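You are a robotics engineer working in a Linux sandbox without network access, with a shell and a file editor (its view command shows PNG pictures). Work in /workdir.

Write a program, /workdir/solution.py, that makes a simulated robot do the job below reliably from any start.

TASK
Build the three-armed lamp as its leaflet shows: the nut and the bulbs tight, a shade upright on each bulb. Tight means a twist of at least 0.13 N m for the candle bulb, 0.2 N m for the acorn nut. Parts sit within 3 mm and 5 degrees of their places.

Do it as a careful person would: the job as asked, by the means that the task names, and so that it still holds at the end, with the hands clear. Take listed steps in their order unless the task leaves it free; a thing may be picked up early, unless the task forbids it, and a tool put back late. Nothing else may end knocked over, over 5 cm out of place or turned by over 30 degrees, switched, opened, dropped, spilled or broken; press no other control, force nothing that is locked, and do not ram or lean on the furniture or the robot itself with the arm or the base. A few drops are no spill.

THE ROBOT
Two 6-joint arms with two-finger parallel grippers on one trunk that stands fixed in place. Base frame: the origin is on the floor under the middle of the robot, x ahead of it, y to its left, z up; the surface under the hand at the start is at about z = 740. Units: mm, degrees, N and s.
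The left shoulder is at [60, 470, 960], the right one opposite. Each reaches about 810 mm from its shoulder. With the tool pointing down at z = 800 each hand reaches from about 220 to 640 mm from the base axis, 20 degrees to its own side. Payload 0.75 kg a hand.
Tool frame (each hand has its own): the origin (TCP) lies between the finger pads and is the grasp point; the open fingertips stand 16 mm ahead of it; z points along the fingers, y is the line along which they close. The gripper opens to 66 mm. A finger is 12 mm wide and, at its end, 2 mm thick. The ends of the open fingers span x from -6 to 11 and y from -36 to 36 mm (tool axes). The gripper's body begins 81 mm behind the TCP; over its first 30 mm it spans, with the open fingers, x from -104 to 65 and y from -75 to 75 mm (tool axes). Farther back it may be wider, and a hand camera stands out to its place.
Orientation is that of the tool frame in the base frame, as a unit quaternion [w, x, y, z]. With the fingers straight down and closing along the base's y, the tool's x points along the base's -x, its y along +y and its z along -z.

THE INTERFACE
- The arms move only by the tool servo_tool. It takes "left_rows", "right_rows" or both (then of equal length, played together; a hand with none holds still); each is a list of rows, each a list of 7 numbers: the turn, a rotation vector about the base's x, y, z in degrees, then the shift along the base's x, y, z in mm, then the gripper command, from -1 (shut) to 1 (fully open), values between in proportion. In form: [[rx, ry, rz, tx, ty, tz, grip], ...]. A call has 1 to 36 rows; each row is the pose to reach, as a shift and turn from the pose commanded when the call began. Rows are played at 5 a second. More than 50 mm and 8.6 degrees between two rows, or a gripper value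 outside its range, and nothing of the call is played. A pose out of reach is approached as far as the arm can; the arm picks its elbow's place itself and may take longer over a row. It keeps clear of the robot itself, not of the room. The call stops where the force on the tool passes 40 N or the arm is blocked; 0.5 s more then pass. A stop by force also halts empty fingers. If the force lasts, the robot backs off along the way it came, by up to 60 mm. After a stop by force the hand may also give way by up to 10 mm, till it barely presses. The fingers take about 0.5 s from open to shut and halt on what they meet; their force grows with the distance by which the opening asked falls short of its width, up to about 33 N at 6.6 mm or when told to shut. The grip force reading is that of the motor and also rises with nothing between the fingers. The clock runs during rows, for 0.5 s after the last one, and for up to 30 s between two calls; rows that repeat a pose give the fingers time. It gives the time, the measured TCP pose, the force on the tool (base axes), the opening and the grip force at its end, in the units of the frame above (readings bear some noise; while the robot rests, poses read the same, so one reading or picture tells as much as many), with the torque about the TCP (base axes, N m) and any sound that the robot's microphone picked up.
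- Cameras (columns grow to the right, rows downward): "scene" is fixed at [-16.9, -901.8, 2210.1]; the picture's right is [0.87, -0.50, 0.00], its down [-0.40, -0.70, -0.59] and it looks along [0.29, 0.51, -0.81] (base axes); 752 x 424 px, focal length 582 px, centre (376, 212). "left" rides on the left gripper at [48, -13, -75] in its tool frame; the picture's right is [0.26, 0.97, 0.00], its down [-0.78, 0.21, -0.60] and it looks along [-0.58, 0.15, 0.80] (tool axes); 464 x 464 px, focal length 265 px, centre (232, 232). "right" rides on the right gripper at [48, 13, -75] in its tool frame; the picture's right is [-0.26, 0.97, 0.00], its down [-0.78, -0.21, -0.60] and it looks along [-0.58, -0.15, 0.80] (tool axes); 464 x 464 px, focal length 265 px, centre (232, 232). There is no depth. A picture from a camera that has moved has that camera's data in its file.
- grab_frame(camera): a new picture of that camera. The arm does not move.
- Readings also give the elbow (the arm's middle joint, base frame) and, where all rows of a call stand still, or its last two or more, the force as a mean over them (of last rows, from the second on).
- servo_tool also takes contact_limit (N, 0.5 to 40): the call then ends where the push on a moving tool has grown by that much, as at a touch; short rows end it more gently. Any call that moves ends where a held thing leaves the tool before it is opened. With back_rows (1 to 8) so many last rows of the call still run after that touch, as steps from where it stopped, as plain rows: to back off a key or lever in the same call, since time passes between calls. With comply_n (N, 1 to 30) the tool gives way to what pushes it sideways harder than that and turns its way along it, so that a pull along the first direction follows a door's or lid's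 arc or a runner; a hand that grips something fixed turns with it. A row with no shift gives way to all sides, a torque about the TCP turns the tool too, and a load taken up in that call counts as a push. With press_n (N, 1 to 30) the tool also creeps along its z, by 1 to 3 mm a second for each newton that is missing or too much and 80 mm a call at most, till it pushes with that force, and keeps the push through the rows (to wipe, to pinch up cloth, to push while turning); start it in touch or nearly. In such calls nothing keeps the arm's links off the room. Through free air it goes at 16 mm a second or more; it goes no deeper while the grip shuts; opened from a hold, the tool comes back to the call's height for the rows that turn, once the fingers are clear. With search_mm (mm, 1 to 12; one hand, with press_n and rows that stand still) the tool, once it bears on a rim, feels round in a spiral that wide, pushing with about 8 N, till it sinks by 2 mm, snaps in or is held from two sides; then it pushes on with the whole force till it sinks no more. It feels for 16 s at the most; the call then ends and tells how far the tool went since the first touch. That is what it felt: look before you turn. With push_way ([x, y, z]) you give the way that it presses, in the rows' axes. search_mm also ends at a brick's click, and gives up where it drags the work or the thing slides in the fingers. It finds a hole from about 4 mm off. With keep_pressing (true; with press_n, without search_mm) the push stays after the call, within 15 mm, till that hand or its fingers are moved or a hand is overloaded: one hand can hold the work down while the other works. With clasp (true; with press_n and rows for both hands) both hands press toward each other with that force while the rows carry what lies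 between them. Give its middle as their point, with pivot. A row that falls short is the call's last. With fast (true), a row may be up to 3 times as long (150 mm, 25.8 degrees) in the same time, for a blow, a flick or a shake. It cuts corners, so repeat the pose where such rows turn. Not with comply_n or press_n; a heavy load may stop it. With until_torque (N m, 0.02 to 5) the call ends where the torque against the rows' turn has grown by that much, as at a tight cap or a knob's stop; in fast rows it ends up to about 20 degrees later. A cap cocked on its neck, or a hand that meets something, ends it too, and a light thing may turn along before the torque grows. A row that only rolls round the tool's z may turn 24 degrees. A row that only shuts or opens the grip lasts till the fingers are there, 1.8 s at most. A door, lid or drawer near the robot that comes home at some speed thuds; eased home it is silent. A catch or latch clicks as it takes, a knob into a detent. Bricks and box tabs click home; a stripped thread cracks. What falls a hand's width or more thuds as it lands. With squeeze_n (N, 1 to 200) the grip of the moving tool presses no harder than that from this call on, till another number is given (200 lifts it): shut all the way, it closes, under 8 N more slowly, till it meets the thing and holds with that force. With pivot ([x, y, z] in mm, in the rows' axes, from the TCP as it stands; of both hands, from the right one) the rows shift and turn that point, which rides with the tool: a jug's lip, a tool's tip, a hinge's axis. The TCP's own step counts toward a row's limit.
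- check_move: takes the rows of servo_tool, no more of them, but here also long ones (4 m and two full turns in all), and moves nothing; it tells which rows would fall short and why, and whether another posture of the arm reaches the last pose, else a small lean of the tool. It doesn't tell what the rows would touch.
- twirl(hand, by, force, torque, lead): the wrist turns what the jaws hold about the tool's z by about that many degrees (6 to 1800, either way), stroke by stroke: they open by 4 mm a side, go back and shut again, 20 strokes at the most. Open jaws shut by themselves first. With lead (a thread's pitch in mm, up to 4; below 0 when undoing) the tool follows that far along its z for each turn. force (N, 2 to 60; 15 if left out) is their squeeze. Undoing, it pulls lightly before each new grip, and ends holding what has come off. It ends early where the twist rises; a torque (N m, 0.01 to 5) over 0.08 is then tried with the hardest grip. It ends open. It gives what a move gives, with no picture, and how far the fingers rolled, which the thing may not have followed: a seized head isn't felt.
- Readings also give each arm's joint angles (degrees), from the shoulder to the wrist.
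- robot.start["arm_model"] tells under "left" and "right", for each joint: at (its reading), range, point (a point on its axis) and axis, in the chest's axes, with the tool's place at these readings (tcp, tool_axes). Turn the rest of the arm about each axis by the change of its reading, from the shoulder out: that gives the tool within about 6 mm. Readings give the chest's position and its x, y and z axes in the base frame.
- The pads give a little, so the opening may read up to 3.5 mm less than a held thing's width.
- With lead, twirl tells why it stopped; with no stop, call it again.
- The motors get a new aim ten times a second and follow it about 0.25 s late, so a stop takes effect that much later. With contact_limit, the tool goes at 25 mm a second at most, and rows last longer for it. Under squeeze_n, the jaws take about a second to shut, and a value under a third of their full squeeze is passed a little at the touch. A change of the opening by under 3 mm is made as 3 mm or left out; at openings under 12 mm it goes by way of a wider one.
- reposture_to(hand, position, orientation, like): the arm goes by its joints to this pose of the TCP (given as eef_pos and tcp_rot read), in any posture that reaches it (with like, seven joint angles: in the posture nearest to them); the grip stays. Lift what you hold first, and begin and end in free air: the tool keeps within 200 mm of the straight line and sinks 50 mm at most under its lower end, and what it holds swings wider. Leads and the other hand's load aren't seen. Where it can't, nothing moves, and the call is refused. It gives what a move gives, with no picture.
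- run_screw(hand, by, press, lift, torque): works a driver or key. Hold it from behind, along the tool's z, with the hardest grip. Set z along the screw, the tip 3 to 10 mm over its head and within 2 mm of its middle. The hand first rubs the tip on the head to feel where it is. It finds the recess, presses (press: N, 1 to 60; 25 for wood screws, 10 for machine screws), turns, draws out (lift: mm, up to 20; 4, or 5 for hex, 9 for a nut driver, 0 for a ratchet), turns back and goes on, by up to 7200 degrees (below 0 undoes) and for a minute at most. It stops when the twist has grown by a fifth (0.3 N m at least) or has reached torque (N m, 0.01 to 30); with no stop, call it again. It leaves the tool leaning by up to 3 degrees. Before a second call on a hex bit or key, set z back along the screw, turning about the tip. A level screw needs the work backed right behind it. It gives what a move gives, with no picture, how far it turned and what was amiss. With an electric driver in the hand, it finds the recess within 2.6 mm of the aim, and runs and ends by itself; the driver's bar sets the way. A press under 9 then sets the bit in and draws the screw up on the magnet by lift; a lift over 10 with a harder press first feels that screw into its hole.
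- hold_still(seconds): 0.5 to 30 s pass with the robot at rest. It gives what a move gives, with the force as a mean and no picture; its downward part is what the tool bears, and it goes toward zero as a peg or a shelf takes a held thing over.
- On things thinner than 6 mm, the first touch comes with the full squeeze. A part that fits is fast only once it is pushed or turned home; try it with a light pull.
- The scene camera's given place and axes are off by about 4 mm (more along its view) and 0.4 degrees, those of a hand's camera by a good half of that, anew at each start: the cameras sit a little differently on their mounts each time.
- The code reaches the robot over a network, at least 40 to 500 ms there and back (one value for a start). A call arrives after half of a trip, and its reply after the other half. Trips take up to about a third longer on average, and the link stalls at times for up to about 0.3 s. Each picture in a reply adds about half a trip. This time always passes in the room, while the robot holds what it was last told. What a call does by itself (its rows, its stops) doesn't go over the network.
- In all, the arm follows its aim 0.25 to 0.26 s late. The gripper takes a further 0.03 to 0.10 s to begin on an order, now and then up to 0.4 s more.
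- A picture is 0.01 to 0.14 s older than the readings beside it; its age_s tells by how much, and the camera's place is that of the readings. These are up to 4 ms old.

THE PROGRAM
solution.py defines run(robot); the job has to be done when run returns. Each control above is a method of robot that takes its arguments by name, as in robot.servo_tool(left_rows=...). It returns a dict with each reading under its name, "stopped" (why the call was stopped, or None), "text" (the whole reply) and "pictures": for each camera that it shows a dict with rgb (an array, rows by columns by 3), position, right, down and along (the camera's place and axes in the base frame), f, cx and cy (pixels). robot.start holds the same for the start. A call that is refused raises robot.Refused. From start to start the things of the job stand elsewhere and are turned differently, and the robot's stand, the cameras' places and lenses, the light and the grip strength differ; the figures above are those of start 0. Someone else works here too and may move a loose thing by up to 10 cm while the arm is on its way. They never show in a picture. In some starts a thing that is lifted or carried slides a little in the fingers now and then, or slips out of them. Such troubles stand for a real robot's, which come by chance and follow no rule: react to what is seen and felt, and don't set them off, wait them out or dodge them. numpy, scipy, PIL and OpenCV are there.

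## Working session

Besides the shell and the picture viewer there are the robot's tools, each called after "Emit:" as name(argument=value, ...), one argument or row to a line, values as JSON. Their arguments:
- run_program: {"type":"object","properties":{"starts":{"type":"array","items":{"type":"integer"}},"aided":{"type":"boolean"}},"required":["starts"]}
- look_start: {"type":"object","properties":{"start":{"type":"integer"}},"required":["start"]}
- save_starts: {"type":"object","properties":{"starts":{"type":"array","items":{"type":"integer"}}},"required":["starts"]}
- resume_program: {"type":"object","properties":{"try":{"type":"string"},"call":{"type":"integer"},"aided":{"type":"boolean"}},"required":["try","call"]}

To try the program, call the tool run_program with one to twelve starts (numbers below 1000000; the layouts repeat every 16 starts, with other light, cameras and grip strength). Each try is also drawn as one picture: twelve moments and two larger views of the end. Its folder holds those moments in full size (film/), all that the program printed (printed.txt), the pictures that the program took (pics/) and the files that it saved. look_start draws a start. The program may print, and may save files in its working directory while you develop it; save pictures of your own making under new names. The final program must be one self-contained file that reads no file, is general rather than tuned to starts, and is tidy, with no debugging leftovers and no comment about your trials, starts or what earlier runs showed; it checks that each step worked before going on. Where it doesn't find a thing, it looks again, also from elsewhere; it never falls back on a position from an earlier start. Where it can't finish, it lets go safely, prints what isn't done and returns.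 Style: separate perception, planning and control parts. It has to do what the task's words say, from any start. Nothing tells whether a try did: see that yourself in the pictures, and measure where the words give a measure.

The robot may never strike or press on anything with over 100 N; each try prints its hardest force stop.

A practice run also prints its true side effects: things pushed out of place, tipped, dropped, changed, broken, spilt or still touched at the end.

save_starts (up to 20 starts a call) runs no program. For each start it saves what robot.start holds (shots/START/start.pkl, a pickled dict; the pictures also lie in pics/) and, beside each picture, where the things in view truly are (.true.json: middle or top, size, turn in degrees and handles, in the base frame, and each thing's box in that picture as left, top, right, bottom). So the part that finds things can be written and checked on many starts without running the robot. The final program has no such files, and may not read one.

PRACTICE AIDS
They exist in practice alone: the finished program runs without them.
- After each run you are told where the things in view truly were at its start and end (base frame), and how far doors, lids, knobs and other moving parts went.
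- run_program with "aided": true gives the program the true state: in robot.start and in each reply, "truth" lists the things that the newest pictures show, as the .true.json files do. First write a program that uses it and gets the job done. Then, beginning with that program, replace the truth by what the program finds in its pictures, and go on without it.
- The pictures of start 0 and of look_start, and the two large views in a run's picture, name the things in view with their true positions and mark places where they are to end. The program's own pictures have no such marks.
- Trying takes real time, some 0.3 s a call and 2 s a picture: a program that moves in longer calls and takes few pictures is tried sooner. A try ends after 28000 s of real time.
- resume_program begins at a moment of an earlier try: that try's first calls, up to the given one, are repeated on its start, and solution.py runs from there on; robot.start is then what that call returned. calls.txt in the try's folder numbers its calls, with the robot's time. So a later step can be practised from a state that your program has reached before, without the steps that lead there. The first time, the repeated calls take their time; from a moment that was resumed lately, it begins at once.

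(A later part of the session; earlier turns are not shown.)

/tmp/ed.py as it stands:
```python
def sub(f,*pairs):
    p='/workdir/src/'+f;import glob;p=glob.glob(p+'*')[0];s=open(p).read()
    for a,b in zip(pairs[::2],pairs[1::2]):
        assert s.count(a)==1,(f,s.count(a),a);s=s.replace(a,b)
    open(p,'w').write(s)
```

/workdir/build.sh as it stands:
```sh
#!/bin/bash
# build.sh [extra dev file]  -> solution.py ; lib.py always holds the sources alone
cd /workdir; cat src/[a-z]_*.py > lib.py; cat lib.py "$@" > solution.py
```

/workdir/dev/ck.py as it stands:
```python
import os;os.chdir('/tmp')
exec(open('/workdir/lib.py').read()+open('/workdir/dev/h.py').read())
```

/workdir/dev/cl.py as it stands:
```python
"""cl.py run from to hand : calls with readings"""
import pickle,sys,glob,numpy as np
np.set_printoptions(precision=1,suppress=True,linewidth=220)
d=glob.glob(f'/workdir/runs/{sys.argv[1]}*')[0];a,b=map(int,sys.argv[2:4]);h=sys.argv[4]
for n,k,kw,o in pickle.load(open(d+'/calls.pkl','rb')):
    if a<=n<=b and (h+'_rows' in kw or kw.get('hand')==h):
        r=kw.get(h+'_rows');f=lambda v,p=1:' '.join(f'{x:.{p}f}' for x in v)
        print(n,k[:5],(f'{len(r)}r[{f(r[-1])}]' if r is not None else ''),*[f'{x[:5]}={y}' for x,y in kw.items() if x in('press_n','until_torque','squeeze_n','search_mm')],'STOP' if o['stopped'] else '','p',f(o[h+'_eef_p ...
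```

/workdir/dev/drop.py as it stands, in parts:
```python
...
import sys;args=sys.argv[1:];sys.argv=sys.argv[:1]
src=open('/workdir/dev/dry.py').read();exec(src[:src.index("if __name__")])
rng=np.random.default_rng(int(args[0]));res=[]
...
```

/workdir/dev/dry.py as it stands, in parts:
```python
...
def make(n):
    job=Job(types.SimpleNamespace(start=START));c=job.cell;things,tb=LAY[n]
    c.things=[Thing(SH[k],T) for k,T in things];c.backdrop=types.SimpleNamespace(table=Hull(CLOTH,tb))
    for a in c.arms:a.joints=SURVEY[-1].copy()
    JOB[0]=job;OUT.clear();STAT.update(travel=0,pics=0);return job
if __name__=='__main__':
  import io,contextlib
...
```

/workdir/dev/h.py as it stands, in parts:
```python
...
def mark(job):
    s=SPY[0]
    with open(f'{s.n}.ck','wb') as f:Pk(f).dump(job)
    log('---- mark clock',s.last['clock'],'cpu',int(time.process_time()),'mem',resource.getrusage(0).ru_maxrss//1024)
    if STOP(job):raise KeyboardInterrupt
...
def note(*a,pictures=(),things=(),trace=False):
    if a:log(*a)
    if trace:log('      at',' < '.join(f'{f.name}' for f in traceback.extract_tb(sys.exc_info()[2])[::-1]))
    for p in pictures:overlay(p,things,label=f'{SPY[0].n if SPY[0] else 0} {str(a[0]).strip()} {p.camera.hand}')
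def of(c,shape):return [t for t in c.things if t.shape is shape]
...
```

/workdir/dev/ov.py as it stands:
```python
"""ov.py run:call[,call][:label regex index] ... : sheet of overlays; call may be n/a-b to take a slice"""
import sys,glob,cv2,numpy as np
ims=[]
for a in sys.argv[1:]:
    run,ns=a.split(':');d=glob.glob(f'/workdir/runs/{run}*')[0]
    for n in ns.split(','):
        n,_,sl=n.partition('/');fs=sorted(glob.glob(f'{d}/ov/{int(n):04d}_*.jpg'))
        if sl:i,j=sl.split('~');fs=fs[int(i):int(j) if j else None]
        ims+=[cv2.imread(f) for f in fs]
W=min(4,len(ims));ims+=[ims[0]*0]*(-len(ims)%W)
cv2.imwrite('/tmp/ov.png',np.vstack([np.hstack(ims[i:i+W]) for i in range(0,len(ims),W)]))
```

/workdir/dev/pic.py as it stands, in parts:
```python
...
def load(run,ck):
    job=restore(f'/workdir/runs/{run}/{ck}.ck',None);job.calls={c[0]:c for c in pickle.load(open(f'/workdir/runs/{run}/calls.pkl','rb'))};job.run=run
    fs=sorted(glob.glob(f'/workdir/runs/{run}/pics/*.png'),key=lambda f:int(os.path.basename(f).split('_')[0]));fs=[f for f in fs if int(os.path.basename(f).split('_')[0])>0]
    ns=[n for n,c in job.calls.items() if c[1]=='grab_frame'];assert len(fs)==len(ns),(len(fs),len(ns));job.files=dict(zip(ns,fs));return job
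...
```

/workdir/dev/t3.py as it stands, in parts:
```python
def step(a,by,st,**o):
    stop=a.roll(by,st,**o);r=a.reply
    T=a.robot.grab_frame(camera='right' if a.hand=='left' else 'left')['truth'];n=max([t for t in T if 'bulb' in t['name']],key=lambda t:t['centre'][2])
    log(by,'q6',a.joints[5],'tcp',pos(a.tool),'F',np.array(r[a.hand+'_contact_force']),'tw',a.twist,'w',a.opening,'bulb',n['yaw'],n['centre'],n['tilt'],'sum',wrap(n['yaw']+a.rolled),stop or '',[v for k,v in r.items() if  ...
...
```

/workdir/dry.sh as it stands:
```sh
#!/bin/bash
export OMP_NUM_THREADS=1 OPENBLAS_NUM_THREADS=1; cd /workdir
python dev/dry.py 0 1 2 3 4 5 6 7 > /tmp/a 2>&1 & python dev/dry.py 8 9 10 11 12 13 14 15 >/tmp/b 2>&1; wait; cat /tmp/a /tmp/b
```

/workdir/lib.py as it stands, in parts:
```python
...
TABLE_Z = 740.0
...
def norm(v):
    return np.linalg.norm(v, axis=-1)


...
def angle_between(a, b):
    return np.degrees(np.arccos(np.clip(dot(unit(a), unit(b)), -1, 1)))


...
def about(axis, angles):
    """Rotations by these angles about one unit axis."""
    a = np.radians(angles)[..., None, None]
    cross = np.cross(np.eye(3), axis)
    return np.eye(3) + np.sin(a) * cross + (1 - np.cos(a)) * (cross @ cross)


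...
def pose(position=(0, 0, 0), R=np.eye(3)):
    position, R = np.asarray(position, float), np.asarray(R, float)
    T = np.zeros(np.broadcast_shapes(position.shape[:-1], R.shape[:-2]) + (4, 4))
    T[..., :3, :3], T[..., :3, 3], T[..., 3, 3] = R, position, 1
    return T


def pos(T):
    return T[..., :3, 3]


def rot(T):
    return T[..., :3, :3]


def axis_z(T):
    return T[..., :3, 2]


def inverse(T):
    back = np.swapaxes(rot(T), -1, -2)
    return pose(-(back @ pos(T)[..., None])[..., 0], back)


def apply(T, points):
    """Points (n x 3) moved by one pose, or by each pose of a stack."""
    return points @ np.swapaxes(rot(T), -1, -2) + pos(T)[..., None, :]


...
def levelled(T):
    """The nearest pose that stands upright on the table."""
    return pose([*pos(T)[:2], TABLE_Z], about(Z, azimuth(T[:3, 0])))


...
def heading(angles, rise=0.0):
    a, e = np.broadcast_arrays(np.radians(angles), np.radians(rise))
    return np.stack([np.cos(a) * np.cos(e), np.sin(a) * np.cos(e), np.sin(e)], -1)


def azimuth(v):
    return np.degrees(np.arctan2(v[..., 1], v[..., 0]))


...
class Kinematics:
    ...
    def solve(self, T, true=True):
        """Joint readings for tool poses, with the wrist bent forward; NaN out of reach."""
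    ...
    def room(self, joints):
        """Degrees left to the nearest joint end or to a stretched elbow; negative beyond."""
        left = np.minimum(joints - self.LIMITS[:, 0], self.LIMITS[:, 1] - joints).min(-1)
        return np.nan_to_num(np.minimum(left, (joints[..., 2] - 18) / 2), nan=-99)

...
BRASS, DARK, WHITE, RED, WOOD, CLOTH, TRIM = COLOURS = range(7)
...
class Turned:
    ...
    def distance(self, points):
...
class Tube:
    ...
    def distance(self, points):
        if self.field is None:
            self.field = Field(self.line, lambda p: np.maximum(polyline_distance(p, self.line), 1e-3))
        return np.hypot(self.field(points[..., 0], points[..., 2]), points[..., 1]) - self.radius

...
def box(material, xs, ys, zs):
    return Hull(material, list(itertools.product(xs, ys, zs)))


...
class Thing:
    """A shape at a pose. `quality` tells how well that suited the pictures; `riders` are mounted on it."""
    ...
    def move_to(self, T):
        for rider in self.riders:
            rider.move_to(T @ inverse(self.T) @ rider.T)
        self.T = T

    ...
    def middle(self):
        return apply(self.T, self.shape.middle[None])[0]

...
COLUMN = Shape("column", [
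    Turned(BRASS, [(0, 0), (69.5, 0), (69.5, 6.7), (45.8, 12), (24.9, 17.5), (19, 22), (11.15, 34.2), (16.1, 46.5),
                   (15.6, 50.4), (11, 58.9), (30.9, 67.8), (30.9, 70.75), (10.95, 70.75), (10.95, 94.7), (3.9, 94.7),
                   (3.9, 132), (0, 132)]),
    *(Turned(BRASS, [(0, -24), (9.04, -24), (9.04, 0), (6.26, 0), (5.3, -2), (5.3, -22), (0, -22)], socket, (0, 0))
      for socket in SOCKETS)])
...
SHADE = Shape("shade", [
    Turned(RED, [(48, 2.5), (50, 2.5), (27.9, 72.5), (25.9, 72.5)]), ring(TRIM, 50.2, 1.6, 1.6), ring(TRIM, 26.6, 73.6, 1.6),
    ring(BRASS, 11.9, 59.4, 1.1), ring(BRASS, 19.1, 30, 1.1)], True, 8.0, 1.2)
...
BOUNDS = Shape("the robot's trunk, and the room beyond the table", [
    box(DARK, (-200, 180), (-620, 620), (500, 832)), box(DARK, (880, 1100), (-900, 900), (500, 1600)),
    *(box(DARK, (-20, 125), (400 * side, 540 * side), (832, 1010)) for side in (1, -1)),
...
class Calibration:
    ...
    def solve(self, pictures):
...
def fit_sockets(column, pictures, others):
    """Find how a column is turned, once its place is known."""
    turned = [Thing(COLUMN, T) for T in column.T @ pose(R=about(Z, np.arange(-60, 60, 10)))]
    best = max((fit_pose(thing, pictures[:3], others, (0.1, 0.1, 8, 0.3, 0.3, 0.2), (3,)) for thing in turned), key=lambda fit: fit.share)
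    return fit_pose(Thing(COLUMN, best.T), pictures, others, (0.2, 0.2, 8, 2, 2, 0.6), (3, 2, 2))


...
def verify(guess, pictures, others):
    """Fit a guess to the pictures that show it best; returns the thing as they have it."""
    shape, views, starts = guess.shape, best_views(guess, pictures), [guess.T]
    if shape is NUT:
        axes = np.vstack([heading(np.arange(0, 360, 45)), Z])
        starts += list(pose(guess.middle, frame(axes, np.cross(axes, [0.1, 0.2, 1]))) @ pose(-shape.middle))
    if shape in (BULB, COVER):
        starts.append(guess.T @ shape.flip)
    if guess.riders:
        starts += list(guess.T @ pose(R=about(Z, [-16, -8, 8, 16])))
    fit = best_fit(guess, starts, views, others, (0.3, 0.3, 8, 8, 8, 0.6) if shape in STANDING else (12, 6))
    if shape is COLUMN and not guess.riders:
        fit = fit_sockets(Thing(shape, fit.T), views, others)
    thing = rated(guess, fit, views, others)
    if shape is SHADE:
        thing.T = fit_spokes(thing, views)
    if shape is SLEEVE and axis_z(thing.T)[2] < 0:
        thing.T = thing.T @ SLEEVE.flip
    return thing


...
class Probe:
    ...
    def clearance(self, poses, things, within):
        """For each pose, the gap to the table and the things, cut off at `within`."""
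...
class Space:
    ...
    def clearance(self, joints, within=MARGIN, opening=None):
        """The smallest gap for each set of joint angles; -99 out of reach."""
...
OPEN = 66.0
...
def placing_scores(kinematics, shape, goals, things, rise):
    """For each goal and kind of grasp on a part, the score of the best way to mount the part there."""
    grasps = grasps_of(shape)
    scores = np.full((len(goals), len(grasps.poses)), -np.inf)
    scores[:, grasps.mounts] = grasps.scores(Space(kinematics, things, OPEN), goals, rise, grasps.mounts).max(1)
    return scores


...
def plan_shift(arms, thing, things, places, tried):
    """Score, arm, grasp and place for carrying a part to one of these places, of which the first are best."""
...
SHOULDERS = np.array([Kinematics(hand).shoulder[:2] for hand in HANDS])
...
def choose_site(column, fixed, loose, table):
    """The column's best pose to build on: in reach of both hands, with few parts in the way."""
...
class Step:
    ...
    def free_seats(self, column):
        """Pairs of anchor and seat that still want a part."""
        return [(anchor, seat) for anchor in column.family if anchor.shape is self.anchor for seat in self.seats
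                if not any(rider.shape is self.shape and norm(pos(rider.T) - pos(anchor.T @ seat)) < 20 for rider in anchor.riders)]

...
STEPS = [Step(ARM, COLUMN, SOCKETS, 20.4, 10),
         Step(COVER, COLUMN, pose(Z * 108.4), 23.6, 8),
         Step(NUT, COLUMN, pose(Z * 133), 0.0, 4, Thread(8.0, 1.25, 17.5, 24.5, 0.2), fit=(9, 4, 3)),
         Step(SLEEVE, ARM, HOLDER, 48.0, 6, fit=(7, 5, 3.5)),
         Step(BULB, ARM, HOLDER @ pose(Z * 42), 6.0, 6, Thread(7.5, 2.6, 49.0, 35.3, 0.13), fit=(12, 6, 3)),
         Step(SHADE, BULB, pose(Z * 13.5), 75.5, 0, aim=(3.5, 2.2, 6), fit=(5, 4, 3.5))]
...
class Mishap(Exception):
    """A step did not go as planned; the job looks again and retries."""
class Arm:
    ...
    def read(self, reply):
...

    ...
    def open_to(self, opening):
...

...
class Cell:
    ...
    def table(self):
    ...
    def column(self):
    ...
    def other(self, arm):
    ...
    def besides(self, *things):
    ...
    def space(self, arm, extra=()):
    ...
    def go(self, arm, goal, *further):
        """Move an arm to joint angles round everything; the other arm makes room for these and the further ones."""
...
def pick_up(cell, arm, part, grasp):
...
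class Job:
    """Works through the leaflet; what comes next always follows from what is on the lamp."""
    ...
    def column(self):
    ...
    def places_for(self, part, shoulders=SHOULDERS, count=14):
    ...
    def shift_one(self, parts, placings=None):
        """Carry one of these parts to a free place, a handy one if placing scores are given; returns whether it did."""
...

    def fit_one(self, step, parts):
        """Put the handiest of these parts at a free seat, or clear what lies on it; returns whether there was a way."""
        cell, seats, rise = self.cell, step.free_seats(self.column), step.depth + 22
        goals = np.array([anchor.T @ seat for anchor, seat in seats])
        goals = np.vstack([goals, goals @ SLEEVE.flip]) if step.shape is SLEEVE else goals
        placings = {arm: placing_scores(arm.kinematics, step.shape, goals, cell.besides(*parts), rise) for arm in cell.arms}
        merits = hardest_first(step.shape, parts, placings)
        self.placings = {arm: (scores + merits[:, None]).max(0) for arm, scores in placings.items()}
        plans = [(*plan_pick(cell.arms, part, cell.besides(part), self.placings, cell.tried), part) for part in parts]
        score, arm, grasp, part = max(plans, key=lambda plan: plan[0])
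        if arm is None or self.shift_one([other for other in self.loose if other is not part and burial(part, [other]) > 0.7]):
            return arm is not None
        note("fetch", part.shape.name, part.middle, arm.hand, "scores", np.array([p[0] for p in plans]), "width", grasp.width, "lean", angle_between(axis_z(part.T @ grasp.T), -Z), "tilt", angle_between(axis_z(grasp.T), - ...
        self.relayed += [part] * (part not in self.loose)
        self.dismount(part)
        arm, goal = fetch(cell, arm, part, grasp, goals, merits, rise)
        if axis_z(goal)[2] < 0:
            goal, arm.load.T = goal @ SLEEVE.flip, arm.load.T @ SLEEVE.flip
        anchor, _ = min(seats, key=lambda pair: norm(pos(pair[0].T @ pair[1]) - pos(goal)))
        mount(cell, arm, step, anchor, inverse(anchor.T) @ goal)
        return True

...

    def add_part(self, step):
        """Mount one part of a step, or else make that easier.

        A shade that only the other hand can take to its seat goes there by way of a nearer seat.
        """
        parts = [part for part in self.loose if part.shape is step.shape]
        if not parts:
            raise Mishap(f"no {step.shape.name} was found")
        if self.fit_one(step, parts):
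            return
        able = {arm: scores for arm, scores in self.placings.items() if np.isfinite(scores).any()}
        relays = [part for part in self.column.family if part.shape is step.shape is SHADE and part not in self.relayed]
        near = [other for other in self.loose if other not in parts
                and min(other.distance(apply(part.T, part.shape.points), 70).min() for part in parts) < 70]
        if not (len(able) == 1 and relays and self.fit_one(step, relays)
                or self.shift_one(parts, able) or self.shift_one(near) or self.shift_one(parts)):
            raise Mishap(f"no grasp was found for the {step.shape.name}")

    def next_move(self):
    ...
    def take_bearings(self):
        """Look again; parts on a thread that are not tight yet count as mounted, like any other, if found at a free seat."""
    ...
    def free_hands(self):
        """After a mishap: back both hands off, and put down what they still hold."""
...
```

```bash
cd /workdir; python - <<'E'
exec(open('/tmp/ed.py').read())
sub('c_','box(DARK, (-200, 180), (-620, 620), (500, 832))','box(DARK, (-200, 187), (-620, 620), (500, 832))')
sub('t_','''    def fit_one(self, step, parts):
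        """Put the handiest of these parts at a free seat, or clear what lies on it; returns whether there was a way."""
''','''    def fit_one(self, step, parts, spare):
        """Put the handiest of these parts at a free seat, or clear what lies on it; returns whether there was a way.

        An arm has to reach `spare` mm higher over the seat than the part needs.
        """
''',
'''cell.besides(*parts), rise) for arm in cell.arms}''','''cell.besides(*parts), rise + spare) for arm in cell.arms}''',
'''    def add_part(self, step):
        """Mount one part of a step, or else make that easier.

        A shade that only the other hand can take to its seat goes there by way of a nearer seat.
        """
        parts = [part for part in self.loose if part.shape is step.shape]
        if not parts:
            raise Mishap(f"no {step.shape.name} was found")
        if self.fit_one(step, parts):
            return
        able = {arm: scores for arm, scores in self.placings.items() if np.isfinite(scores).any()}
        relays = [part for part in self.column.family if part.shape is step.shape is SHADE and part not in self.relayed]
        near = [other for other in self.loose if other not in parts
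                and min(other.distance(apply(part.T, part.shape.points), 70).min() for part in parts) < 70]
        if not (len(able) == 1 and relays and self.fit_one(step, relays)
                or self.shift_one(parts, able) or self.shift_one(near) or self.shift_one(parts)):
            raise Mishap(f"no grasp was found for the {step.shape.name}")
''','''    def relay(self, step, arm, spare):
        """Move a mounted shade on to a seat that only this arm reaches, from one that the other arm can fill again."""
        cell, rise = self.cell, step.depth + 22 + spare
        shades = [part for part in self.column.family if part.shape is step.shape is SHADE and part not in self.relayed
                  and np.isfinite(placing_scores(cell.other(arm).kinematics, SHADE, part.T[None], cell.besides(part), rise)).any()]
        return bool(shades) and self.fit_one(step, shades, spare)

    def add_part(self, step):
        """Mount one part of a step, or else make that easier."""
        parts = [part for part in self.loose if part.shape is step.shape]
        if not parts:
            raise Mishap(f"no {step.shape.name} was found")
        spare = 45.0 * (step.shape is SHADE)  # a shade swings a little in the fingers, and cannot be passed on
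        if self.fit_one(step, parts, spare):
            return
        able = {arm: scores for arm, scores in self.placings.items() if np.isfinite(scores).any()}
        near = [other for other in self.loose if other not in parts
                and min(other.distance(apply(part.T, part.shape.points), 70).min() for part in parts) < 70]
        if not (len(able) == 1 and self.relay(step, *able, spare) or self.shift_one(parts, able)
                or spare and self.fit_one(step, parts, 0) or self.shift_one(near) or self.shift_one(parts)):
            raise Mishap(f"no grasp was found for the {step.shape.name}")
''')
E
./build.sh dev/h.py; timeout 575 ./dry.sh | cut -c1-300
```

```text
0 68s 47 m 166 pics buLv coRv nuR~(-5)v HL[350  10] arL arL arLv arL> coR nuR slL slR slR buL buL buL shR shR shR  
1 52s 53 m 175 pics coLv nuL~v HR[360  30] HL[360  30] arL arL arL(-6)> coL nuL slR slR slR buL buL buL(-4) shR shR shL shR  
2 61s 52 m 168 pics shRv HR[330 -40] HR[330 -40] HR[330 -40] arL arL arL(-5)> coL nuR slR slR slR buL buL buL shR shR shR  
3 46s 52 m 175 pics arLv arLv HL[360  20] HR[360  20] arL arL arL> coR nuL slR slR slR buL buL buL shR shR shL shR  
4 86s 51 m 168 pics coLv nuRv buL~(-6)v HL[320  30] arL arL> arL(-4)> coL nuR slR slR slR buL buL buL shR shR shR  
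5 42s 45 m 167 pics HL[350  30] arL arL arL coR nuR slR slR slL buL buL buL(-3)> shR shR shL shR  
6 48s 53 m 175 pics slLv nuLv HL[370  90] HL[370  90] arL arL arL(-5)> coL nuL slR slL slL buL buL buL shR shR(-4) shL shR  
7 58s 67 m 202 pics buLv arLv coLv HL[360  80] HL[360  80] HL[360  80] HL[360  80] arL arL(-6)> arL(-12)>> coL nuR slR slR slR buL buL buL shR shL shR shL shR  
8 45s 44 m 158 pics nuRv buR~(-7)v HR[320  80] arL arL arL coR nuR slR slR slR buL buR buL shR shR(-4) shR  
9 65s 57 m 180 pics arRv buLv coRv HL[330 -10] HR[330 -10] HR[330 -10] arR arL(-4)> arL(-7)> coR nuL(-8)> slL slR slR buL buL buL shR shR shR  
10 83s 70 m 186 pics buLv nuLv HL[370 190] arL(-13)>> arL(-13)>> arL(-14)>> coL nuL slL [gap -4.0 in withdraw] slR slL buL buL buL shL shRv shL shRv shL  
11 57s 57 m 179 pics slRv coLv HR[370  20] arL arL> arL(-7)> coL nuR slR slR slR buL buL buL(-4)> shR shR shL shR  
12 47s 47 m 156 pics slLv HR[320 -30] arL arL arL coR nuL slL slR slR buL buL buL shR shR shR  
13 53s 52 m 170 pics slLv buRv nuRv buL~(-11)v HR[370 -30] arL arL> arL(-4)> coL nuR slR slR slL buL buL buR shR shR shR  
14 53s 50 m 168 pics buLv buRv coRv HR[330 -20] arL arL> arL(-4)> coR nuR(-4) slR slR slR buR buL buL shR shR shR  
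15 118s 68 m 204 pics arLv slRv coLv HL[360  80] nuL~(-9)v arL(-4)> arL(-12)>> arL(-13)>> coL nuL slR slR slR buL buL buL(-3)> [no view in hand_over] [no way was found for the right arm]v buL shR shL shR(-3) shL shR  
```

```bash
cd /workdir; python - <<'E'
exec(open('/tmp/ed.py').read())
sub('c_','box(DARK, (-200, 187), (-620, 620), (500, 832))','box(DARK, (-200, 180), (-620, 620), (500, 832)), box(DARK, (-200, 175), (-620, 620), (832, 853))')
sub('c_','(832, 853)), box(DARK, (880, 1100)','(832, 853)),\n    box(DARK, (880, 1100)')
E
grep -n "BOUNDS = " -A6 src/c_parts.py; ./build.sh dev/h.py; timeout 570 ./dry.sh | cut -c1-300
```

```text
68:BOUNDS = Shape("the robot's trunk, and the room beyond the table", [
69-    box(DARK, (-200, 180), (-620, 620), (500, 832)), box(DARK, (-200, 175), (-620, 620), (832, 853)),
70-    box(DARK, (880, 1100), (-900, 900), (500, 1600)),
71-    *(box(DARK, (-20, 125), (400 * side, 540 * side), (832, 1010)) for side in (1, -1)),
72-    *(box(DARK, (-400, 900), (795 * side, 1100 * side), (500, 1600)) for side in (1, -1))], gap=400.0)
73-
74-
0 69s 47 m 166 pics buLv coRv nuR~(-5)v HL[350  10] arL arL arLv arL> coR nuR slL slR slR buL buL buL shR shR shR  
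1 40s 53 m 175 pics coLv nuL~v HR[360  30] HL[360  30] arL arL arL(-6)> coL nuL slR slR slR buL buL buL(-4) shR shR shL shR  
2 51s 50 m 168 pics shRv HR[330 -40] HR[330 -40] HR[330 -40] arL arL arL(-5)> coL nuR slR slR slR buL buL buL shR shR shR  
3 42s 52 m 175 pics arLv arLv HL[360  20] HR[360  20] arL arL arL> coR nuL slR slR slR buL buL buL shR shR shL shR  
4 82s 50 m 168 pics coLv nuRv buL~v HL[320  30] arL arL> arL(-4)> coL nuR slR slR slR buL buL buL shR shR shR  
5 39s 45 m 167 pics HL[350  30] arL arL arL coR nuR slR slR slL buL buL buL(-3)> shR shR shL shR  
6 52s 51 m 175 pics slLv nuLv HL[370  90] HL[370  90] arL arL arL(-5)> coL nuL slR slL slL buL buL buL shR shR(-4) shL shR  
7 56s 66 m 202 pics buLv arLv coLv HL[360  80] HL[360  80] HL[360  80] HL[360  80] arL arL(-6)> arL(-12)>> coL nuR slR slR slR buL buL buL shR shL shR shL shR  
8 48s 44 m 158 pics nuRv buR~(-7)v HR[320  80] arL arL arL coR nuR slR slR slR buL buR buL shR shR(-4) shR  
9 52s 57 m 176 pics arRv buLv coRv HL[330 -10] HR[330 -10] HR[330 -10] arR arL(-4)> arL(-7)> coR nuL slL slR slR buL buL buL shR shR shR  
10 62s 70 m 186 pics buLv nuLv HL[370 190] arL(-13)>> arL(-13)>> arL(-14)>> coL nuL slL slR slL buL buL buL shL shRv shL shRv shL  
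11 55s 56 m 179 pics slRv coLv HR[370  20] arL arL> arL(-7)> coL nuR slR slR slR buL buL buL(-4)> shR shR shL shR  
12 49s 43 m 156 pics slLv HR[320 -30] arL arL arL coR nuL slL slR slR buL buL buL shR shR shR  
13 51s 53 m 170 pics slLv buRv nuRv buL~(-11)v HR[370 -30] arL arL> arL(-4)> coL nuR slR slR slL buL buL buR shR shR shR  
14 62s 51 m 168 pics buLv buRv coRv HR[330 -20] arL arL> arL(-4)> coR nuR slR slR slR buR buL buL shR shR shR  
15 70s 70 m 204 pics arLv slRv coLv HL[360  80] nuL~(-9)v arL(-4)> arL(-12)>> arL(-13)>> coL nuL slR slR slR buL buL buL(-3)> shR shL shR(-3) shL shR  
```

```bash
cd /workdir; export OMP_NUM_THREADS=1 OPENBLAS_NUM_THREADS=1; (timeout 560 python dev/drop.py 0 3 6 9 > /tmp/d1 2>&1 & timeout 560 python dev/drop.py 1 4 7 10 > /tmp/d2 2>&1; wait); cat /tmp/d1 /tmp/d2; python - <<'E'
import pickle,numpy as np
R=pickle.load(open('/tmp/drop0.pkl','rb'))+pickle.load(open('/tmp/drop1.pkl','rb'))
for s in ('cover','nut','sleeve','bulb'):
    r=[x for x in R if x[1]==s]
    print(s,[f'{lo}-{hi}: {sum(not np.isfinite(x[4]) for x in r if lo<=x[2]<hi)}/{sum(lo<=x[2]<hi for x in r)}' for lo,hi in((60,100),(100,130),(130,160),(160,190))])
E
```

```text
130.228900278
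154.070390922
cover ['60-100: 3/9', '100-130: 9/39', '130-160: 0/34', '160-190: 0/30']
nut ['60-100: 4/26', '100-130: 2/36', '130-160: 0/23', '160-190: 0/27']
sleeve ['60-100: 2/13', '100-130: 2/40', '130-160: 0/34', '160-190: 0/25']
bulb ['60-100: 6/18', '100-130: 3/32', '130-160: 0/36', '160-190: 1/26']
```

```bash
cd /workdir; cat > dev/topple.py <<'E'
"""plans for a shade that lies on its side or stands on its head"""
import sys;args=sys.argv[1:];sys.argv=sys.argv[:1]
src=open('/workdir/dev/dry.py').read();exec(src[:src.index("if __name__")])
import io,contextlib,copy
def fallen(xy,rng,head):
    R=about(Z,rng.uniform(0,360))@about(Y,180 if head else 108.1)@about(Z,rng.uniform(0,360))
    t=Thing(SHADE,pose([*xy,0],R)@pose(-SHADE.middle));t.T[2,3]+=TABLE_Z+0.3-apply(t.T,SHADE.points)[:,2].min();return t
for n in map(int,args):
    rng=np.random.default_rng(n)
    for k in range(int(os.environ.get('K',5))):
        job=make(n);c=job.cell;c.wary=False;job.upset=False;col=c.column;fixed=c.besides(col,*job.loose);site=choose_site(col,fixed,job.loose,c.table)
        shades=[t for t in c.things if t.shape is SHADE];col.move_to(site);c.things=fixed+[col];job.site=site
        for step in STEPS:
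            for j,(anchor,seat) in enumerate(step.free_seats(col)):
                if step.shape is SHADE and j!=k%3 and k%2==0 or step.shape is not SHADE:
                    p=Thing(step.shape,anchor.T@seat@pose(-Z*(step.thread.length if step.thread else 0)));anchor.riders.append(p);c.things.append(p);job.tight.append(p)
        while True:
            a=rng.uniform(0,1);xy=(pos(site)*a+shades[rng.integers(3)].middle*(1-a))[:2]+rng.normal(size=2)*60;t=fallen(xy,rng,k%5==4)
            if c.table.distance(t.middle[None])[0]<-40 and min(o.distance(apply(t.T,SHADE.points),5).min() for o in c.things)>0:break
        c.things.append(t);T0=t.T.copy();t0=time.time();ok=False
        for _ in range(5):
            try:
                job.add_part(STEPS[-1])
                if t in col.family:ok=True;break
            except Mishap as m:
                OUT.append(f'[{m}]')
                try:job.free_hands()
                except Mishap as m:OUT.append(f'[[{m}]]');break
                if 'no grasp' in OUT[-1]:break
        print(n,k,'OK ' if ok else 'BAD','head' if k%5==4 else 'side',xy.round(),f'd {norm(xy-pos(site)[:2]):.0f} az {azimuth(axis_z(T0)):.0f} {time.time()-t0:.0f}s',' '.join(OUT),flush=True)
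E
export OMP_NUM_THREADS=1 OPENBLAS_NUM_THREADS=1; (timeout 560 python dev/topple.py 0 3 > /tmp/d1 2>&1 & timeout 560 python dev/topple.py 5 12 > /tmp/d2 2>&1; wait); cut -c1-200 /tmp/d1 /tmp/d2
```

```text
0 0 BAD side [486. -27.] d 141 az -67 2s [no grasp was found for the shade]
0 1 BAD side [ 462. -107.] d 162 az -23 2s [no grasp was found for the shade]
0 2 BAD side [ 605. -184.] d 320 az 63 2s [no grasp was found for the shade]
0 3 BAD side [501. -64.] d 168 az 10 2s [no grasp was found for the shade]
0 4 BAD head [493. -24.] d 147 az -1 3s shL [no grasp was found for the shade]
3 0 BAD side [ 491. -378.] d 419 az 34 3s shL [no grasp was found for the shade]
3 1 BAD side [ 511. -122.] d 207 az 1 2s [no grasp was found for the shade]
3 2 BAD side [ 532. -419.] d 472 az -122 2s [no grasp was found for the shade]
3 3 BAD side [ 611. -443.] d 527 az -100 2s [no grasp was found for the shade]
3 4 BAD head [472. -31.] d 123 az 142 1s [no grasp was found for the shade]
5 0 BAD side [ 498. -147.] d 230 az -0 3s shL [no grasp was found for the shade]
5 1 BAD side [642. -98.] d 319 az -56 2s [no grasp was found for the shade]
5 2 BAD side [ 512. -247.] d 321 az 114 2s [no grasp was found for the shade]
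5 3 BAD side [497.  18.] d 148 az 85 2s [no grasp was found for the shade]
5 4 BAD head [400. 164.] d 143 az -117 1s [no grasp was found for the shade]
12 0 BAD side [ 587. -232.] d 335 az 126 2s [no grasp was found for the shade]
12 1 BAD side [ 442. -154.] d 174 az 163 2s [no grasp was found for the shade]
12 2 BAD side [ 400. -174.] d 165 az -122 2s [no grasp was found for the shade]
12 3 BAD side [ 543. -280.] d 335 az -20 2s [no grasp was found for the shade]
12 4 BAD head [ 381. -216.] d 196 az 61 1s [no grasp was found for the shade]
```

```bash
cd /workdir; python dev/ov.py 028_start164:226 && ls -la /tmp/ov.png; grep -h "hauled" runs/02[4-8]*/log.txt | awk '{printf "%s ",$NF}'
```

```text
-rw-r--r-- 1 agent agent 469814 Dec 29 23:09 /tmp/ov.png
0.8 0.8 0.78 0.73 0.52 0.8 0.72 0.7 0.79 0.8 0.82 0.79 0.78 0.88 0.81 0.79 0.77 0.82 0.78 0.8 0.8 0.86 0.84 0.8 0.82 0.84 0.79 0.76 0.84 0.7 0.73 0.77 0.8 0.77 0.8 0.75 0.42 0.82 0.82 0.78 0.82 0.72 0.7 0.64 
```

View /tmp/ov.png

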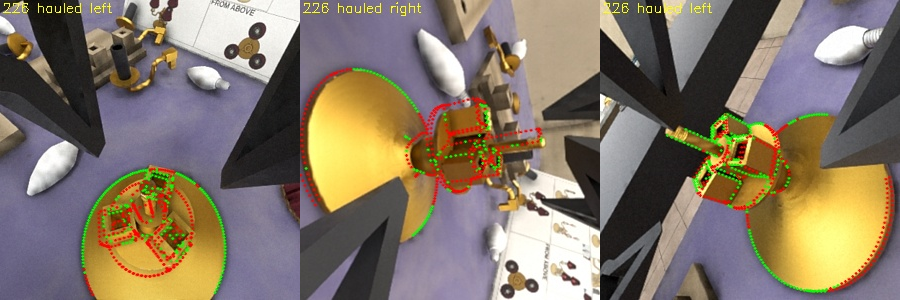

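```bash
cd /workdir; cat dev/replay.py; cat dev/ld.py; ls shots | tr '\n' ' '
```

```text
"""replay.py run : replays a try offline with its own solution.py and stores what measure_load saw"""
import sys,os,glob,json,pickle,io,contextlib
import numpy as np
from PIL import Image
RUN=sys.argv[1];D=f'/workdir/runs/{RUN}';os.makedirs('/tmp/rp/'+RUN,exist_ok=True);os.chdir('/tmp/rp/'+RUN)
exec(open(D+'/solution.py').read())
REC=pickle.load(open(D+'/calls.pkl','rb'))
fs=sorted(glob.glob(D+'/pics/*.png'),key=lambda f:int(os.path.basename(f).split('_')[0]));fs=[f for f in fs if int(os.path.basename(f).split('_')[0])>0]
FILES=dict(zip([c[0] for c in REC if c[1]=='grab_frame'],fs))
start=pickle.load(open(glob.glob('/workdir/shots/%s/start.pkl'%RUN.split('start')[1])[0],'rb'))
class End(BaseException):pass
class Fake:
    Refused=RuntimeError
    def __init__(s):s.start=start;s.k=0
    def __getattr__(s,name):
        def f(**kw):
            if s.k>=len(REC):raise End
            n,k,a,o=REC[s.k];s.k+=1
            if k!=name:print('diverged at',n,k,name,file=sys.stderr);raise End
            o=dict(o,text='out of reach' if n in OOR else '')
            if k=='grab_frame':
                d=json.load(open(FILES[n][:-3]+'json'));d['rgb']=np.array(Image.open(FILES[n]).convert('RGB'));o['pictures']={kw['camera']:d}
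            return o
        return f
OOR={int(l.split()[0]) for l in open(D+'/log.txt') if ' call ' in l and 'out of reach' in l}
DATA=[];_ml=measure_load;mark=lambda j:None;overlay=lambda *a,**k:None
def plain(t):return t.shape.name,t.T,[plain(r) for r in t.riders]
def measure_load(cell,arm):
    T0=arm.load.T.copy();things=[plain(t) for t in cell.things];tool=arm.tool;e=None;snaps=[];_s=cell.snap
    cell.snap=lambda a:(snaps.append(_s(a)),snaps[-1])[1]
    try:return _ml(cell,arm)
    finally:
        del cell.snap
        DATA.append(dict(n=SPY[0].n,shape=arm.load.shape.name,T0=T0,T=arm.load.T.copy(),things=things,tool=tool,opening=arm.opening,caller=sys._getframe(1).f_code.co_name,source=id(arm.source),
            pics=[dict(file=FILES[SPY[0].n-1+i],T=p.T,joints=p.joints,opening=p.opening,hand=p.camera.hand,mount=p.camera.mount,colour=np.median(p.camera.colours,0)) for i,p in enumerate(snaps)]))
if len(sys.argv)>2:exec(open(sys.argv[2]).read())
try:run(Fake())
except End:pass
pickle.dump(DATA,open(f'/workdir/dev/loads_{RUN}.pkl','wb'));print(RUN,len(DATA),SPY[0].n,len(REC))
exec(open('/workdir/dev/ck.py').read())
import json,glob
from PIL import Image
ALL=[]
for f in sorted(glob.glob('/workdir/dev/loads_*.pkl')):
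    for d in pickle.load(open(f,'rb')):d['run']=f[19:-4];ALL.append(d)
KIN={h:Kinematics(h) for h in HANDS}
def thing(p):
    t=Thing(SH[p[0]],p[1]);t.riders=[thing(r) for r in p[2]];return t
def picture(q):
    cam=Camera(q['hand'],KIN[q['hand']]);cam.mount=q['mount'];cam.table_colour=lambda rgb:q['colour']
    d=json.load(open(q['file'][:-3]+'json'));d['rgb']=np.array(Image.open(q['file']).convert('RGB'))
    p=Picture(cam,d,q['joints'],q['opening']);p.T=q['T'];p.joints=q['joints'];return p
GROUPS=[]
for d in ALL:
    if d['caller']!='line_up':GROUPS.append([]);continue
    if not GROUPS or GROUPS[-1] and (GROUPS[-1][-1]['run'],GROUPS[-1][-1]['source'])!=(d['run'],d['source']) or GROUPS[-1] and d['n']-GROUPS[-1][-1]['n']>14:GROUPS.append([])
    GROUPS[-1].append(d)
GROUPS=[g for g in GROUPS if g]
def gap(shape,A,B):
    s=SH[shape];return (float(angle_between(axis_z(A),axis_z(B)) if s.round else norm(difference(A,B)[:3])),float(norm(pos(A)-pos(B))))
0 1 10 11 12 129 13 130 131 132 134 136 137 139 14 141 142 143 147 15 2 3 4 5 6 7 8 9 
```

Emit:
save_starts(
  starts=[164],
)

```text
shots/164: start.pkl, pics/000_scene.true.json, pics/000_right.true.json, pics/000_left.true.json
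```

```bash
cd /workdir; cat > /tmp/hook.py <<'E'
_verify=verify
def verify(guess,pictures,others):
    r=_verify(guess,pictures,others)
    if guess.shape is COLUMN and not guess.riders and SPY[0].n>40:
        global fit_sockets
        fs=fit_sockets;fit_sockets=lambda c,p,o:fs(Thing(COLUMN,levelled(c.T)),p,o)
        s=_verify(guess,pictures,others);fit_sockets=fs
        print(SPY[0].n,'old',r.quality.round(2),angle_between(axis_z(r.T),Z).round(1),pos(r.T),'new',s.quality.round(2),angle_between(axis_z(s.T),Z).round(1),pos(s.T),file=sys.stderr)
    if SPY[0].n>240:raise End
    return r
E
OMP_NUM_THREADS=1 timeout 560 python dev/replay.py 028_start164 /tmp/hook.py 2>&1 | grep -v Trying; rm -f dev/loads_028_start164.pkl
```

```text
112 old 0.83 0.1 [413.7   52.88 739.96] new 0.83 0.0 [413.71  52.87 739.96]
135 old 0.84 0.2 [413.53  52.7  740.04] new 0.84 0.1 [413.5   52.7  739.97]
166 old 0.83 0.2 [413.86  52.94 739.74] new 0.84 0.1 [413.84  52.93 739.68]
189 old 0.83 0.1 [413.67  53.13 740.27] new 0.83 0.1 [413.68  53.08 740.21]
226 old 0.42 2.4 [320.56  30.72 739.19] new 0.74 0.1 [321.47  30.84 740.16]
235 old 0.45 2.3 [321.44  30.56 739.83] new 0.81 0.3 [321.97  30.73 739.87]
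235 old 0.81 0.3 [321.99  30.75 739.88] new 0.81 0.3 [321.96  30.74 739.88]
028_start164 3 287 1066
```

```bash
cd /workdir; python - <<'E'
exec(open('/tmp/ed.py').read())
sub('f_','fit = fit_sockets(Thing(shape, fit.T), views, others)','fit = fit_sockets(Thing(shape, levelled(fit.T)), views, others)')
E
cat > dev/x_drop.py <<'E'


# ---------------- experiment: let shades fall, then look
def _work(job):
    c=job.cell;job.take_bearings();job.upset=False;arm=c.arms[1]
    for shade,(height,tilt) in zip(sorted(of(c,SHADE),key=lambda t:t.middle[0]),DROPS):
        places=job.places_for(shade,SHOULDERS[1:])
        _,a,grasp,place=plan_shift([arm],shade,c.besides(shade),places,[])
        pick_up(c,arm,shade,grasp)
        goals=[pose(pos(place)+Z*height,about(heading(az),tilt)@rot(place)) for az in range(0,360,30)]
        q=arm.kinematics.solve(np.array(goals)@inverse(arm.load.T));ok=c.space(arm).clearance(q)+np.minimum(arm.kinematics.room(q),15)
        c.go(arm,q[ok.argmax()]);note('drop at',pos(place),height,tilt)
        arm.open_to(OPEN);arm.load=None;arm.robot.hold_still(seconds=2)
        shade.move_to(place);c.things.append(shade);c.spots=[shade.middle];c.wary=True
        job.free_hands();job.take_bearings()
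        note('shades',[(t.middle.round().tolist(),round(float(angle_between(axis_z(t.T),Z))),round(float(azimuth(axis_z(t.T))))) for t in of(c,SHADE)])
        mark(job)
Job.work=_work
DROPS=[(200,4),(200,15),(90,60)]
E
./build.sh dev/h.py dev/x_drop.py
```

```text
(no output)
```

Emit:
run_program(
  starts=[5,12],
)

```text
start 5: the program ran to its end; ended at 105 s after 44 calls; force stops 0; side effects: none; picture: runs/030_start5/film.png
truly, at the start (base frame, mm): lamp column middle [466.0, 77.0, 807.0], turned 178.0 degrees; lamp arm middle [508.0, 343.0, 805.0], turned 70.0 degrees; candle sleeve middle [390.0, -324.0, 764.0], turned 154.0 degrees; small red shade middle [609.0, -153.0, 778.0], turned 13.0 degrees; lamp arm middle [570.0, 320.0, 805.0], turned 70.0 degrees; candle sleeve middle [617.0, 20.0, 764.0], turned 120.0 degrees; small red shade middle [682.0, -345.0, 778.0], turned -16.0 degrees; lamp arm middle [415.0, 491.0, 783.0], turned -160.0 degrees; candle sleeve middle [569.0, -274.0, 764.0], turned -145.0 degrees; small red shade middle [480.0, -250.0, 778.0], turned -90.0 degrees; column cover middle [443.0, -146.0, 748.0], turned 130.0 degrees; candle bulb middle [363.0, 193.0, 757.0], turned -79.0 degrees; candle bulb middle [316.0, 305.0, 757.0], turned -125.0 degrees; candle bulb middle [627.0, 161.0, 757.0], turned -66.0 degrees; acorn nut middle [446.0, -68.0, 753.0], turned -37.0 degrees; sleeve board middle [370.0, -185.0, 753.0], turned -90.0 degrees
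truly, at the end (base frame, mm): lamp column middle [466.0, 77.0, 807.0], turned 178.0 degrees; lamp arm middle [508.0, 343.0, 805.0], turned 70.0 degrees; candle sleeve middle [390.0, -324.0, 764.0], turned 154.0 degrees; small red shade middle [609.0, -153.0, 778.0], turned 13.0 degrees; lamp arm middle [570.0, 320.0, 805.0], turned 70.0 degrees; candle sleeve middle [617.0, 20.0, 764.0], turned 120.0 degrees; small red shade middle [682.0, -345.0, 778.0], turned -16.0 degrees; lamp arm middle [415.0, 491.0, 783.0], turned -160.0 degrees; candle sleeve middle [569.0, -274.0, 764.0], turned -145.0 degrees; small red shade middle [497.0, -324.0, 778.0], turned -91.0 degrees; column cover middle [443.0, -146.0, 748.0], turned 130.0 degrees; candle bulb middle [363.0, 193.0, 757.0], turned -79.0 degrees; candle bulb middle [316.0, 305.0, 757.0], turned -125.0 degrees; candle bulb middle [627.0, 161.0, 757.0], turned -66.0 degrees; acorn nut middle [446.0, -68.0, 753.0], turned -37.0 degrees; sleeve board middle [370.0, -185.0, 753.0], turned -90.0 degrees
_up(c,arm,shade,grasp)
    ~~~~~~~^^^^^^^^^^^^^^^^^^^
  File "solution.py", line 2472, in pick_up
    grip(cell, arm, part, grasp)
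    ~~~~^^^^^^^^^^^^^^^^^^^^^^^^
  File "solution.py", line 2467, in grip
    take(arm, thing, arm.tool @ inverse(picture.tool) @ thing.T, grasp)
    ~~~~^^^^^^^^^^^^^^^^^^^^^^^^^^^^^^^^^^^^^^^^^^^^^^^^^^^^^^^^^^^^^^^
  File "solution.py", line 2449, in take
    raise Mishap(f"the {arm.hand} hand did not get its grip")
sol.Mishap: the right hand did not get its grip

start 12: the program ran to its end; ended at 295 s after 102 calls; force stops 0; side effects: none; picture: runs/030_start12/film.png
truly, at the start (base frame, mm): lamp column middle [463.0, -27.0, 807.0], turned -94.0 degrees; lamp arm middle [374.0, 273.0, 805.0], turned 95.0 degrees; candle sleeve middle [476.0, -301.0, 764.0], turned 6.0 degrees; small red shade middle [569.0, -181.0, 778.0], turned 6.0 degrees; lamp arm middle [440.0, 279.0, 805.0], turned 95.0 degrees; candle sleeve middle [311.0, 70.0, 764.0], turned 144.0 degrees; small red shade middle [619.0, -357.0, 778.0], turned -5.0 degrees; lamp arm middle [561.0, 322.0, 784.0], turned 51.0 degrees; candle sleeve middle [217.0, -171.0, 764.0], turned 158.0 degrees; small red shade middle [413.0, -408.0, 778.0], turned 91.0 degrees; column cover middle [387.0, -220.0, 748.0], turned 122.0 degrees; candle bulb middle [367.0, 506.0, 757.0], turned 10.0 degrees; candle bulb middle [400.0, 418.0, 757.0], turned 101.0 degrees; candle bulb middle [596.0, 67.0, 757.0], turned 30.0 degrees; acorn nut middle [364.0, 87.0, 753.0], turned 75.0 degrees; arm rack middle [440.0, 273.0, 767.0], turned 95.0 degrees
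truly, at the end (base frame, mm): lamp column middle [463.0, -27.0, 807.0], turned -94.0 degrees; lamp arm middle [374.0, 273.0, 805.0], turned 95.0 degrees; candle sleeve middle [476.0, -301.0, 764.0], turned 6.0 degrees; small red shade middle [559.0, -507.0, 778.0], turned 11.0 degrees; lamp arm middle [440.0, 279.0, 805.0], turned 95.0 degrees; candle sleeve middle [311.0, 70.0, 764.0], turned 144.0 degrees; small red shade middle [574.0, -380.0, 778.0], turned 35.0 degrees; lamp arm middle [561.0, 322.0, 784.0], turned 51.0 degrees; candle sleeve middle [217.0, -171.0, 764.0], turned 158.0 degrees; small red shade middle [443.0, -416.0, 778.0], turned 92.0 degrees; column cover middle [387.0, -220.0, 748.0], turned 122.0 degrees; candle bulb middle [367.0, 506.0, 757.0], turned 10.0 degrees; candle bulb middle [400.0, 418.0, 757.0], turned 101.0 degrees; candle bulb middle [596.0, 67.0, 757.0], turned 30.0 degrees; acorn nut middle [364.0, 87.0, 753.0], turned 75.0 degrees; bulb rack middle [285.0, 290.0, 751.0], turned -90.0 degrees
Not done: 3 x arm, 1 x cover, 1 x nut, 3 x sleeve, 3 x bulb, 3 x shade
```

```bash
cd /workdir; python dev/lg.py 030_start5 30 50; python dev/cl.py 030_start5 35 44 right; python dev/lg.py 030_start12 34 110 "recheck (column|arm|bulb|sleeve|nut|cover)"
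```

```text
 34 calibration [[-.00 .00 .10 .30 .60 -1.3 -.00 -.00 -.00 -2.3 1.2 .60]
 34 stock [('column', [463, 77, 806], .80), ('shade', [606, -153, 778], .60), ('shade', [477, -250, 778], .60), ('shade', [679, -345, 778], .57), ('arm rack', [565, 315, 767], .67), ('bulb rack', [382, 341, 751
 36 refit shade [-1.2 -.38 -.00 .20 -.69 .25] [.62] [352] q .59
 41 around .17 [.10 -.23 -.02 -.01 -.01 -.17]
 42 shut [.16 -.21 -.21 .17 -.10 .93] width 6.5 .00
 44 Traceback (most recent call last):
 44 END clock 105 cpu 29
35 servo 24r[-4.3 -32.0 -140.6 208.6 256.9 -61.9 1.0]  p 476.7 -256.6 889.2 F -6 -5 -0 Tz 0.07 j6 75.3 w 66.0
37 servo 2r[0.0 0.0 0.0 0.0 0.0 0.0 -0.3]  p 477.6 -256.0 889.0 F -1 -0 1 Tz 0.04 j6 75.3 w 21.2
38 servo 7r[-2.2 0.6 -0.8 -11.8 -6.4 -51.9 -0.3]  p 467.4 -260.8 841.7 F 0 0 2 Tz 0.04 j6 77.4 w 21.2
39 servo 6r[-0.2 -0.2 -0.7 -1.3 -8.3 -22.0 -0.3]  p 464.0 -265.3 820.2 F 1 0 2 Tz 0.03 j6 77.9 w 21.2
40 servo 1r[0.7 -1.2 0.1 1.8 1.0 6.8 -0.3]  p 462.6 -266.4 816.0 F 6 3 -2 Tz 0.02 j6 78.1 w 21.2
41 servo 1r[0.7 -0.6 0.3 3.7 2.8 5.5 -0.3]  p 463.5 -265.6 817.8 F 3 2 -2 Tz -0.04 j6 78.0 w 21.2
42 servo 6r[0.0 0.0 0.0 0.0 0.0 0.0 -1.0] squee=10  p 463.7 -265.7 818.9 F -1 -1 -2 Tz -0.07 j6 78.1 w 0.0
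43 servo 2r[0.0 0.0 0.0 0.0 0.0 0.0 -0.3]  p 464.0 -265.9 819.6 F 0 -1 -2 Tz -0.04 j6 78.1 w 22.0
44 servo 7r[0.3 -0.0 0.5 7.3 16.4 53.8 -0.3]  p 473.7 -253.5 868.5 F 2 0 -3 Tz -0.03 j6 78.1 w 22.0
 34 calibration [[-.80 .10 -.00 2.0 .70 1.4 .00 -.20 .00 .70 -1.2 -.20]
 34 stock [('column', [461, -28.0, 806], .75), ('shade', [567, -182, 778], .56), ('shade', [412, -409, 778], .55), ('shade', [618, -357, 778], .53), ('arm rack', [438, 272, 767], .56), ('bulb rack', [283, 288, 
 36 refit shade [-.43 .82 .00 -.84 -.46 -.65] [.62] [372] q .58
 40 around .44 [-.05 .23 .05 .15 .60 -.35]
 41 shut [-.16 .41 -.17 -.74 .30 -1.9] width 6.5 3.4
 43 drop at [440 -420 740] 200 4
 54 look at [440 -420 778] 4
 54 recheck shade [567 -182 778] [.45 1.4 -.12] q .50
 54 recheck shade [618 -357 778] [-.16 -.23 .95] q .53
 54 recheck shade [440 -420 778] [1.9 3.6 .92] q .59
 54 stock []
 54 shades [([568, -180, 778], 2, -103), ([617, -357, 779], 0, -121), ([442, -416, 778], 0, 69)]
 54 ---- mark clock 150 cpu 35 mem 546
 56 refit shade [-1.4 -1.1 -.04 .82 -2.3 .53] [.59] [376] q .54
 60 around .46 [.01 -.25 -.00 -.00 .64 .31]
 61 shut [-.18 -.04 .09 .81 -2.4 -.29] width 6.5 4.0
 63 drop at [560 -519 741] 200 15
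 73 look at [560 -520 779] 4
 73 recheck shade [617 -357 779] [.16 .43 -.33] q .61
 73 recheck shade [442 -416 778] [-.38 .37 -.01] q .59
 73 recheck shade [560 -520 779] [-.63 6.8 -2.0] q .25
 73 stock [('shade', [558, -507, 778], .58)]
 73 shades [([618, -357, 778], 0, -83), ([442, -416, 778], 1, -51), ([558, -507, 778], 0, -167)]
 73 ---- mark clock 202 cpu 39 mem 546
 75 refit shade [-1.1 -1.2 -.01 1.0 -1.1 .02] [.62] [379] q .57
 79 around .68 [-.03 .02 .06 .40 .87 -.31]
 80 shut [-.37 .18 -.51 -.98 -3.0 -3.5] width 6.5 3.1
 82 drop at [600 -340 740] 90 60
 93 look at [600 -340 778] 4
 93 recheck shade [558 -507 778] [.02 -.26 .01] q .57
 93 recheck shade [600 -340 778] [-.32 .38 .73] q .04
 93 stock [('shade', [573, -380, 778], .44)]
 100 look at [573 -380 778] 3
 100 stock [('shade', [573, -380, 778], .50)]
 100 shades [([442, -416, 778], 1, -51), ([558, -508, 778], 0, 103), ([573, -380, 778], 0, -80)]
 100 ---- mark clock 286 cpu 49 mem 546
 102 END clock 294 cpu 49
```

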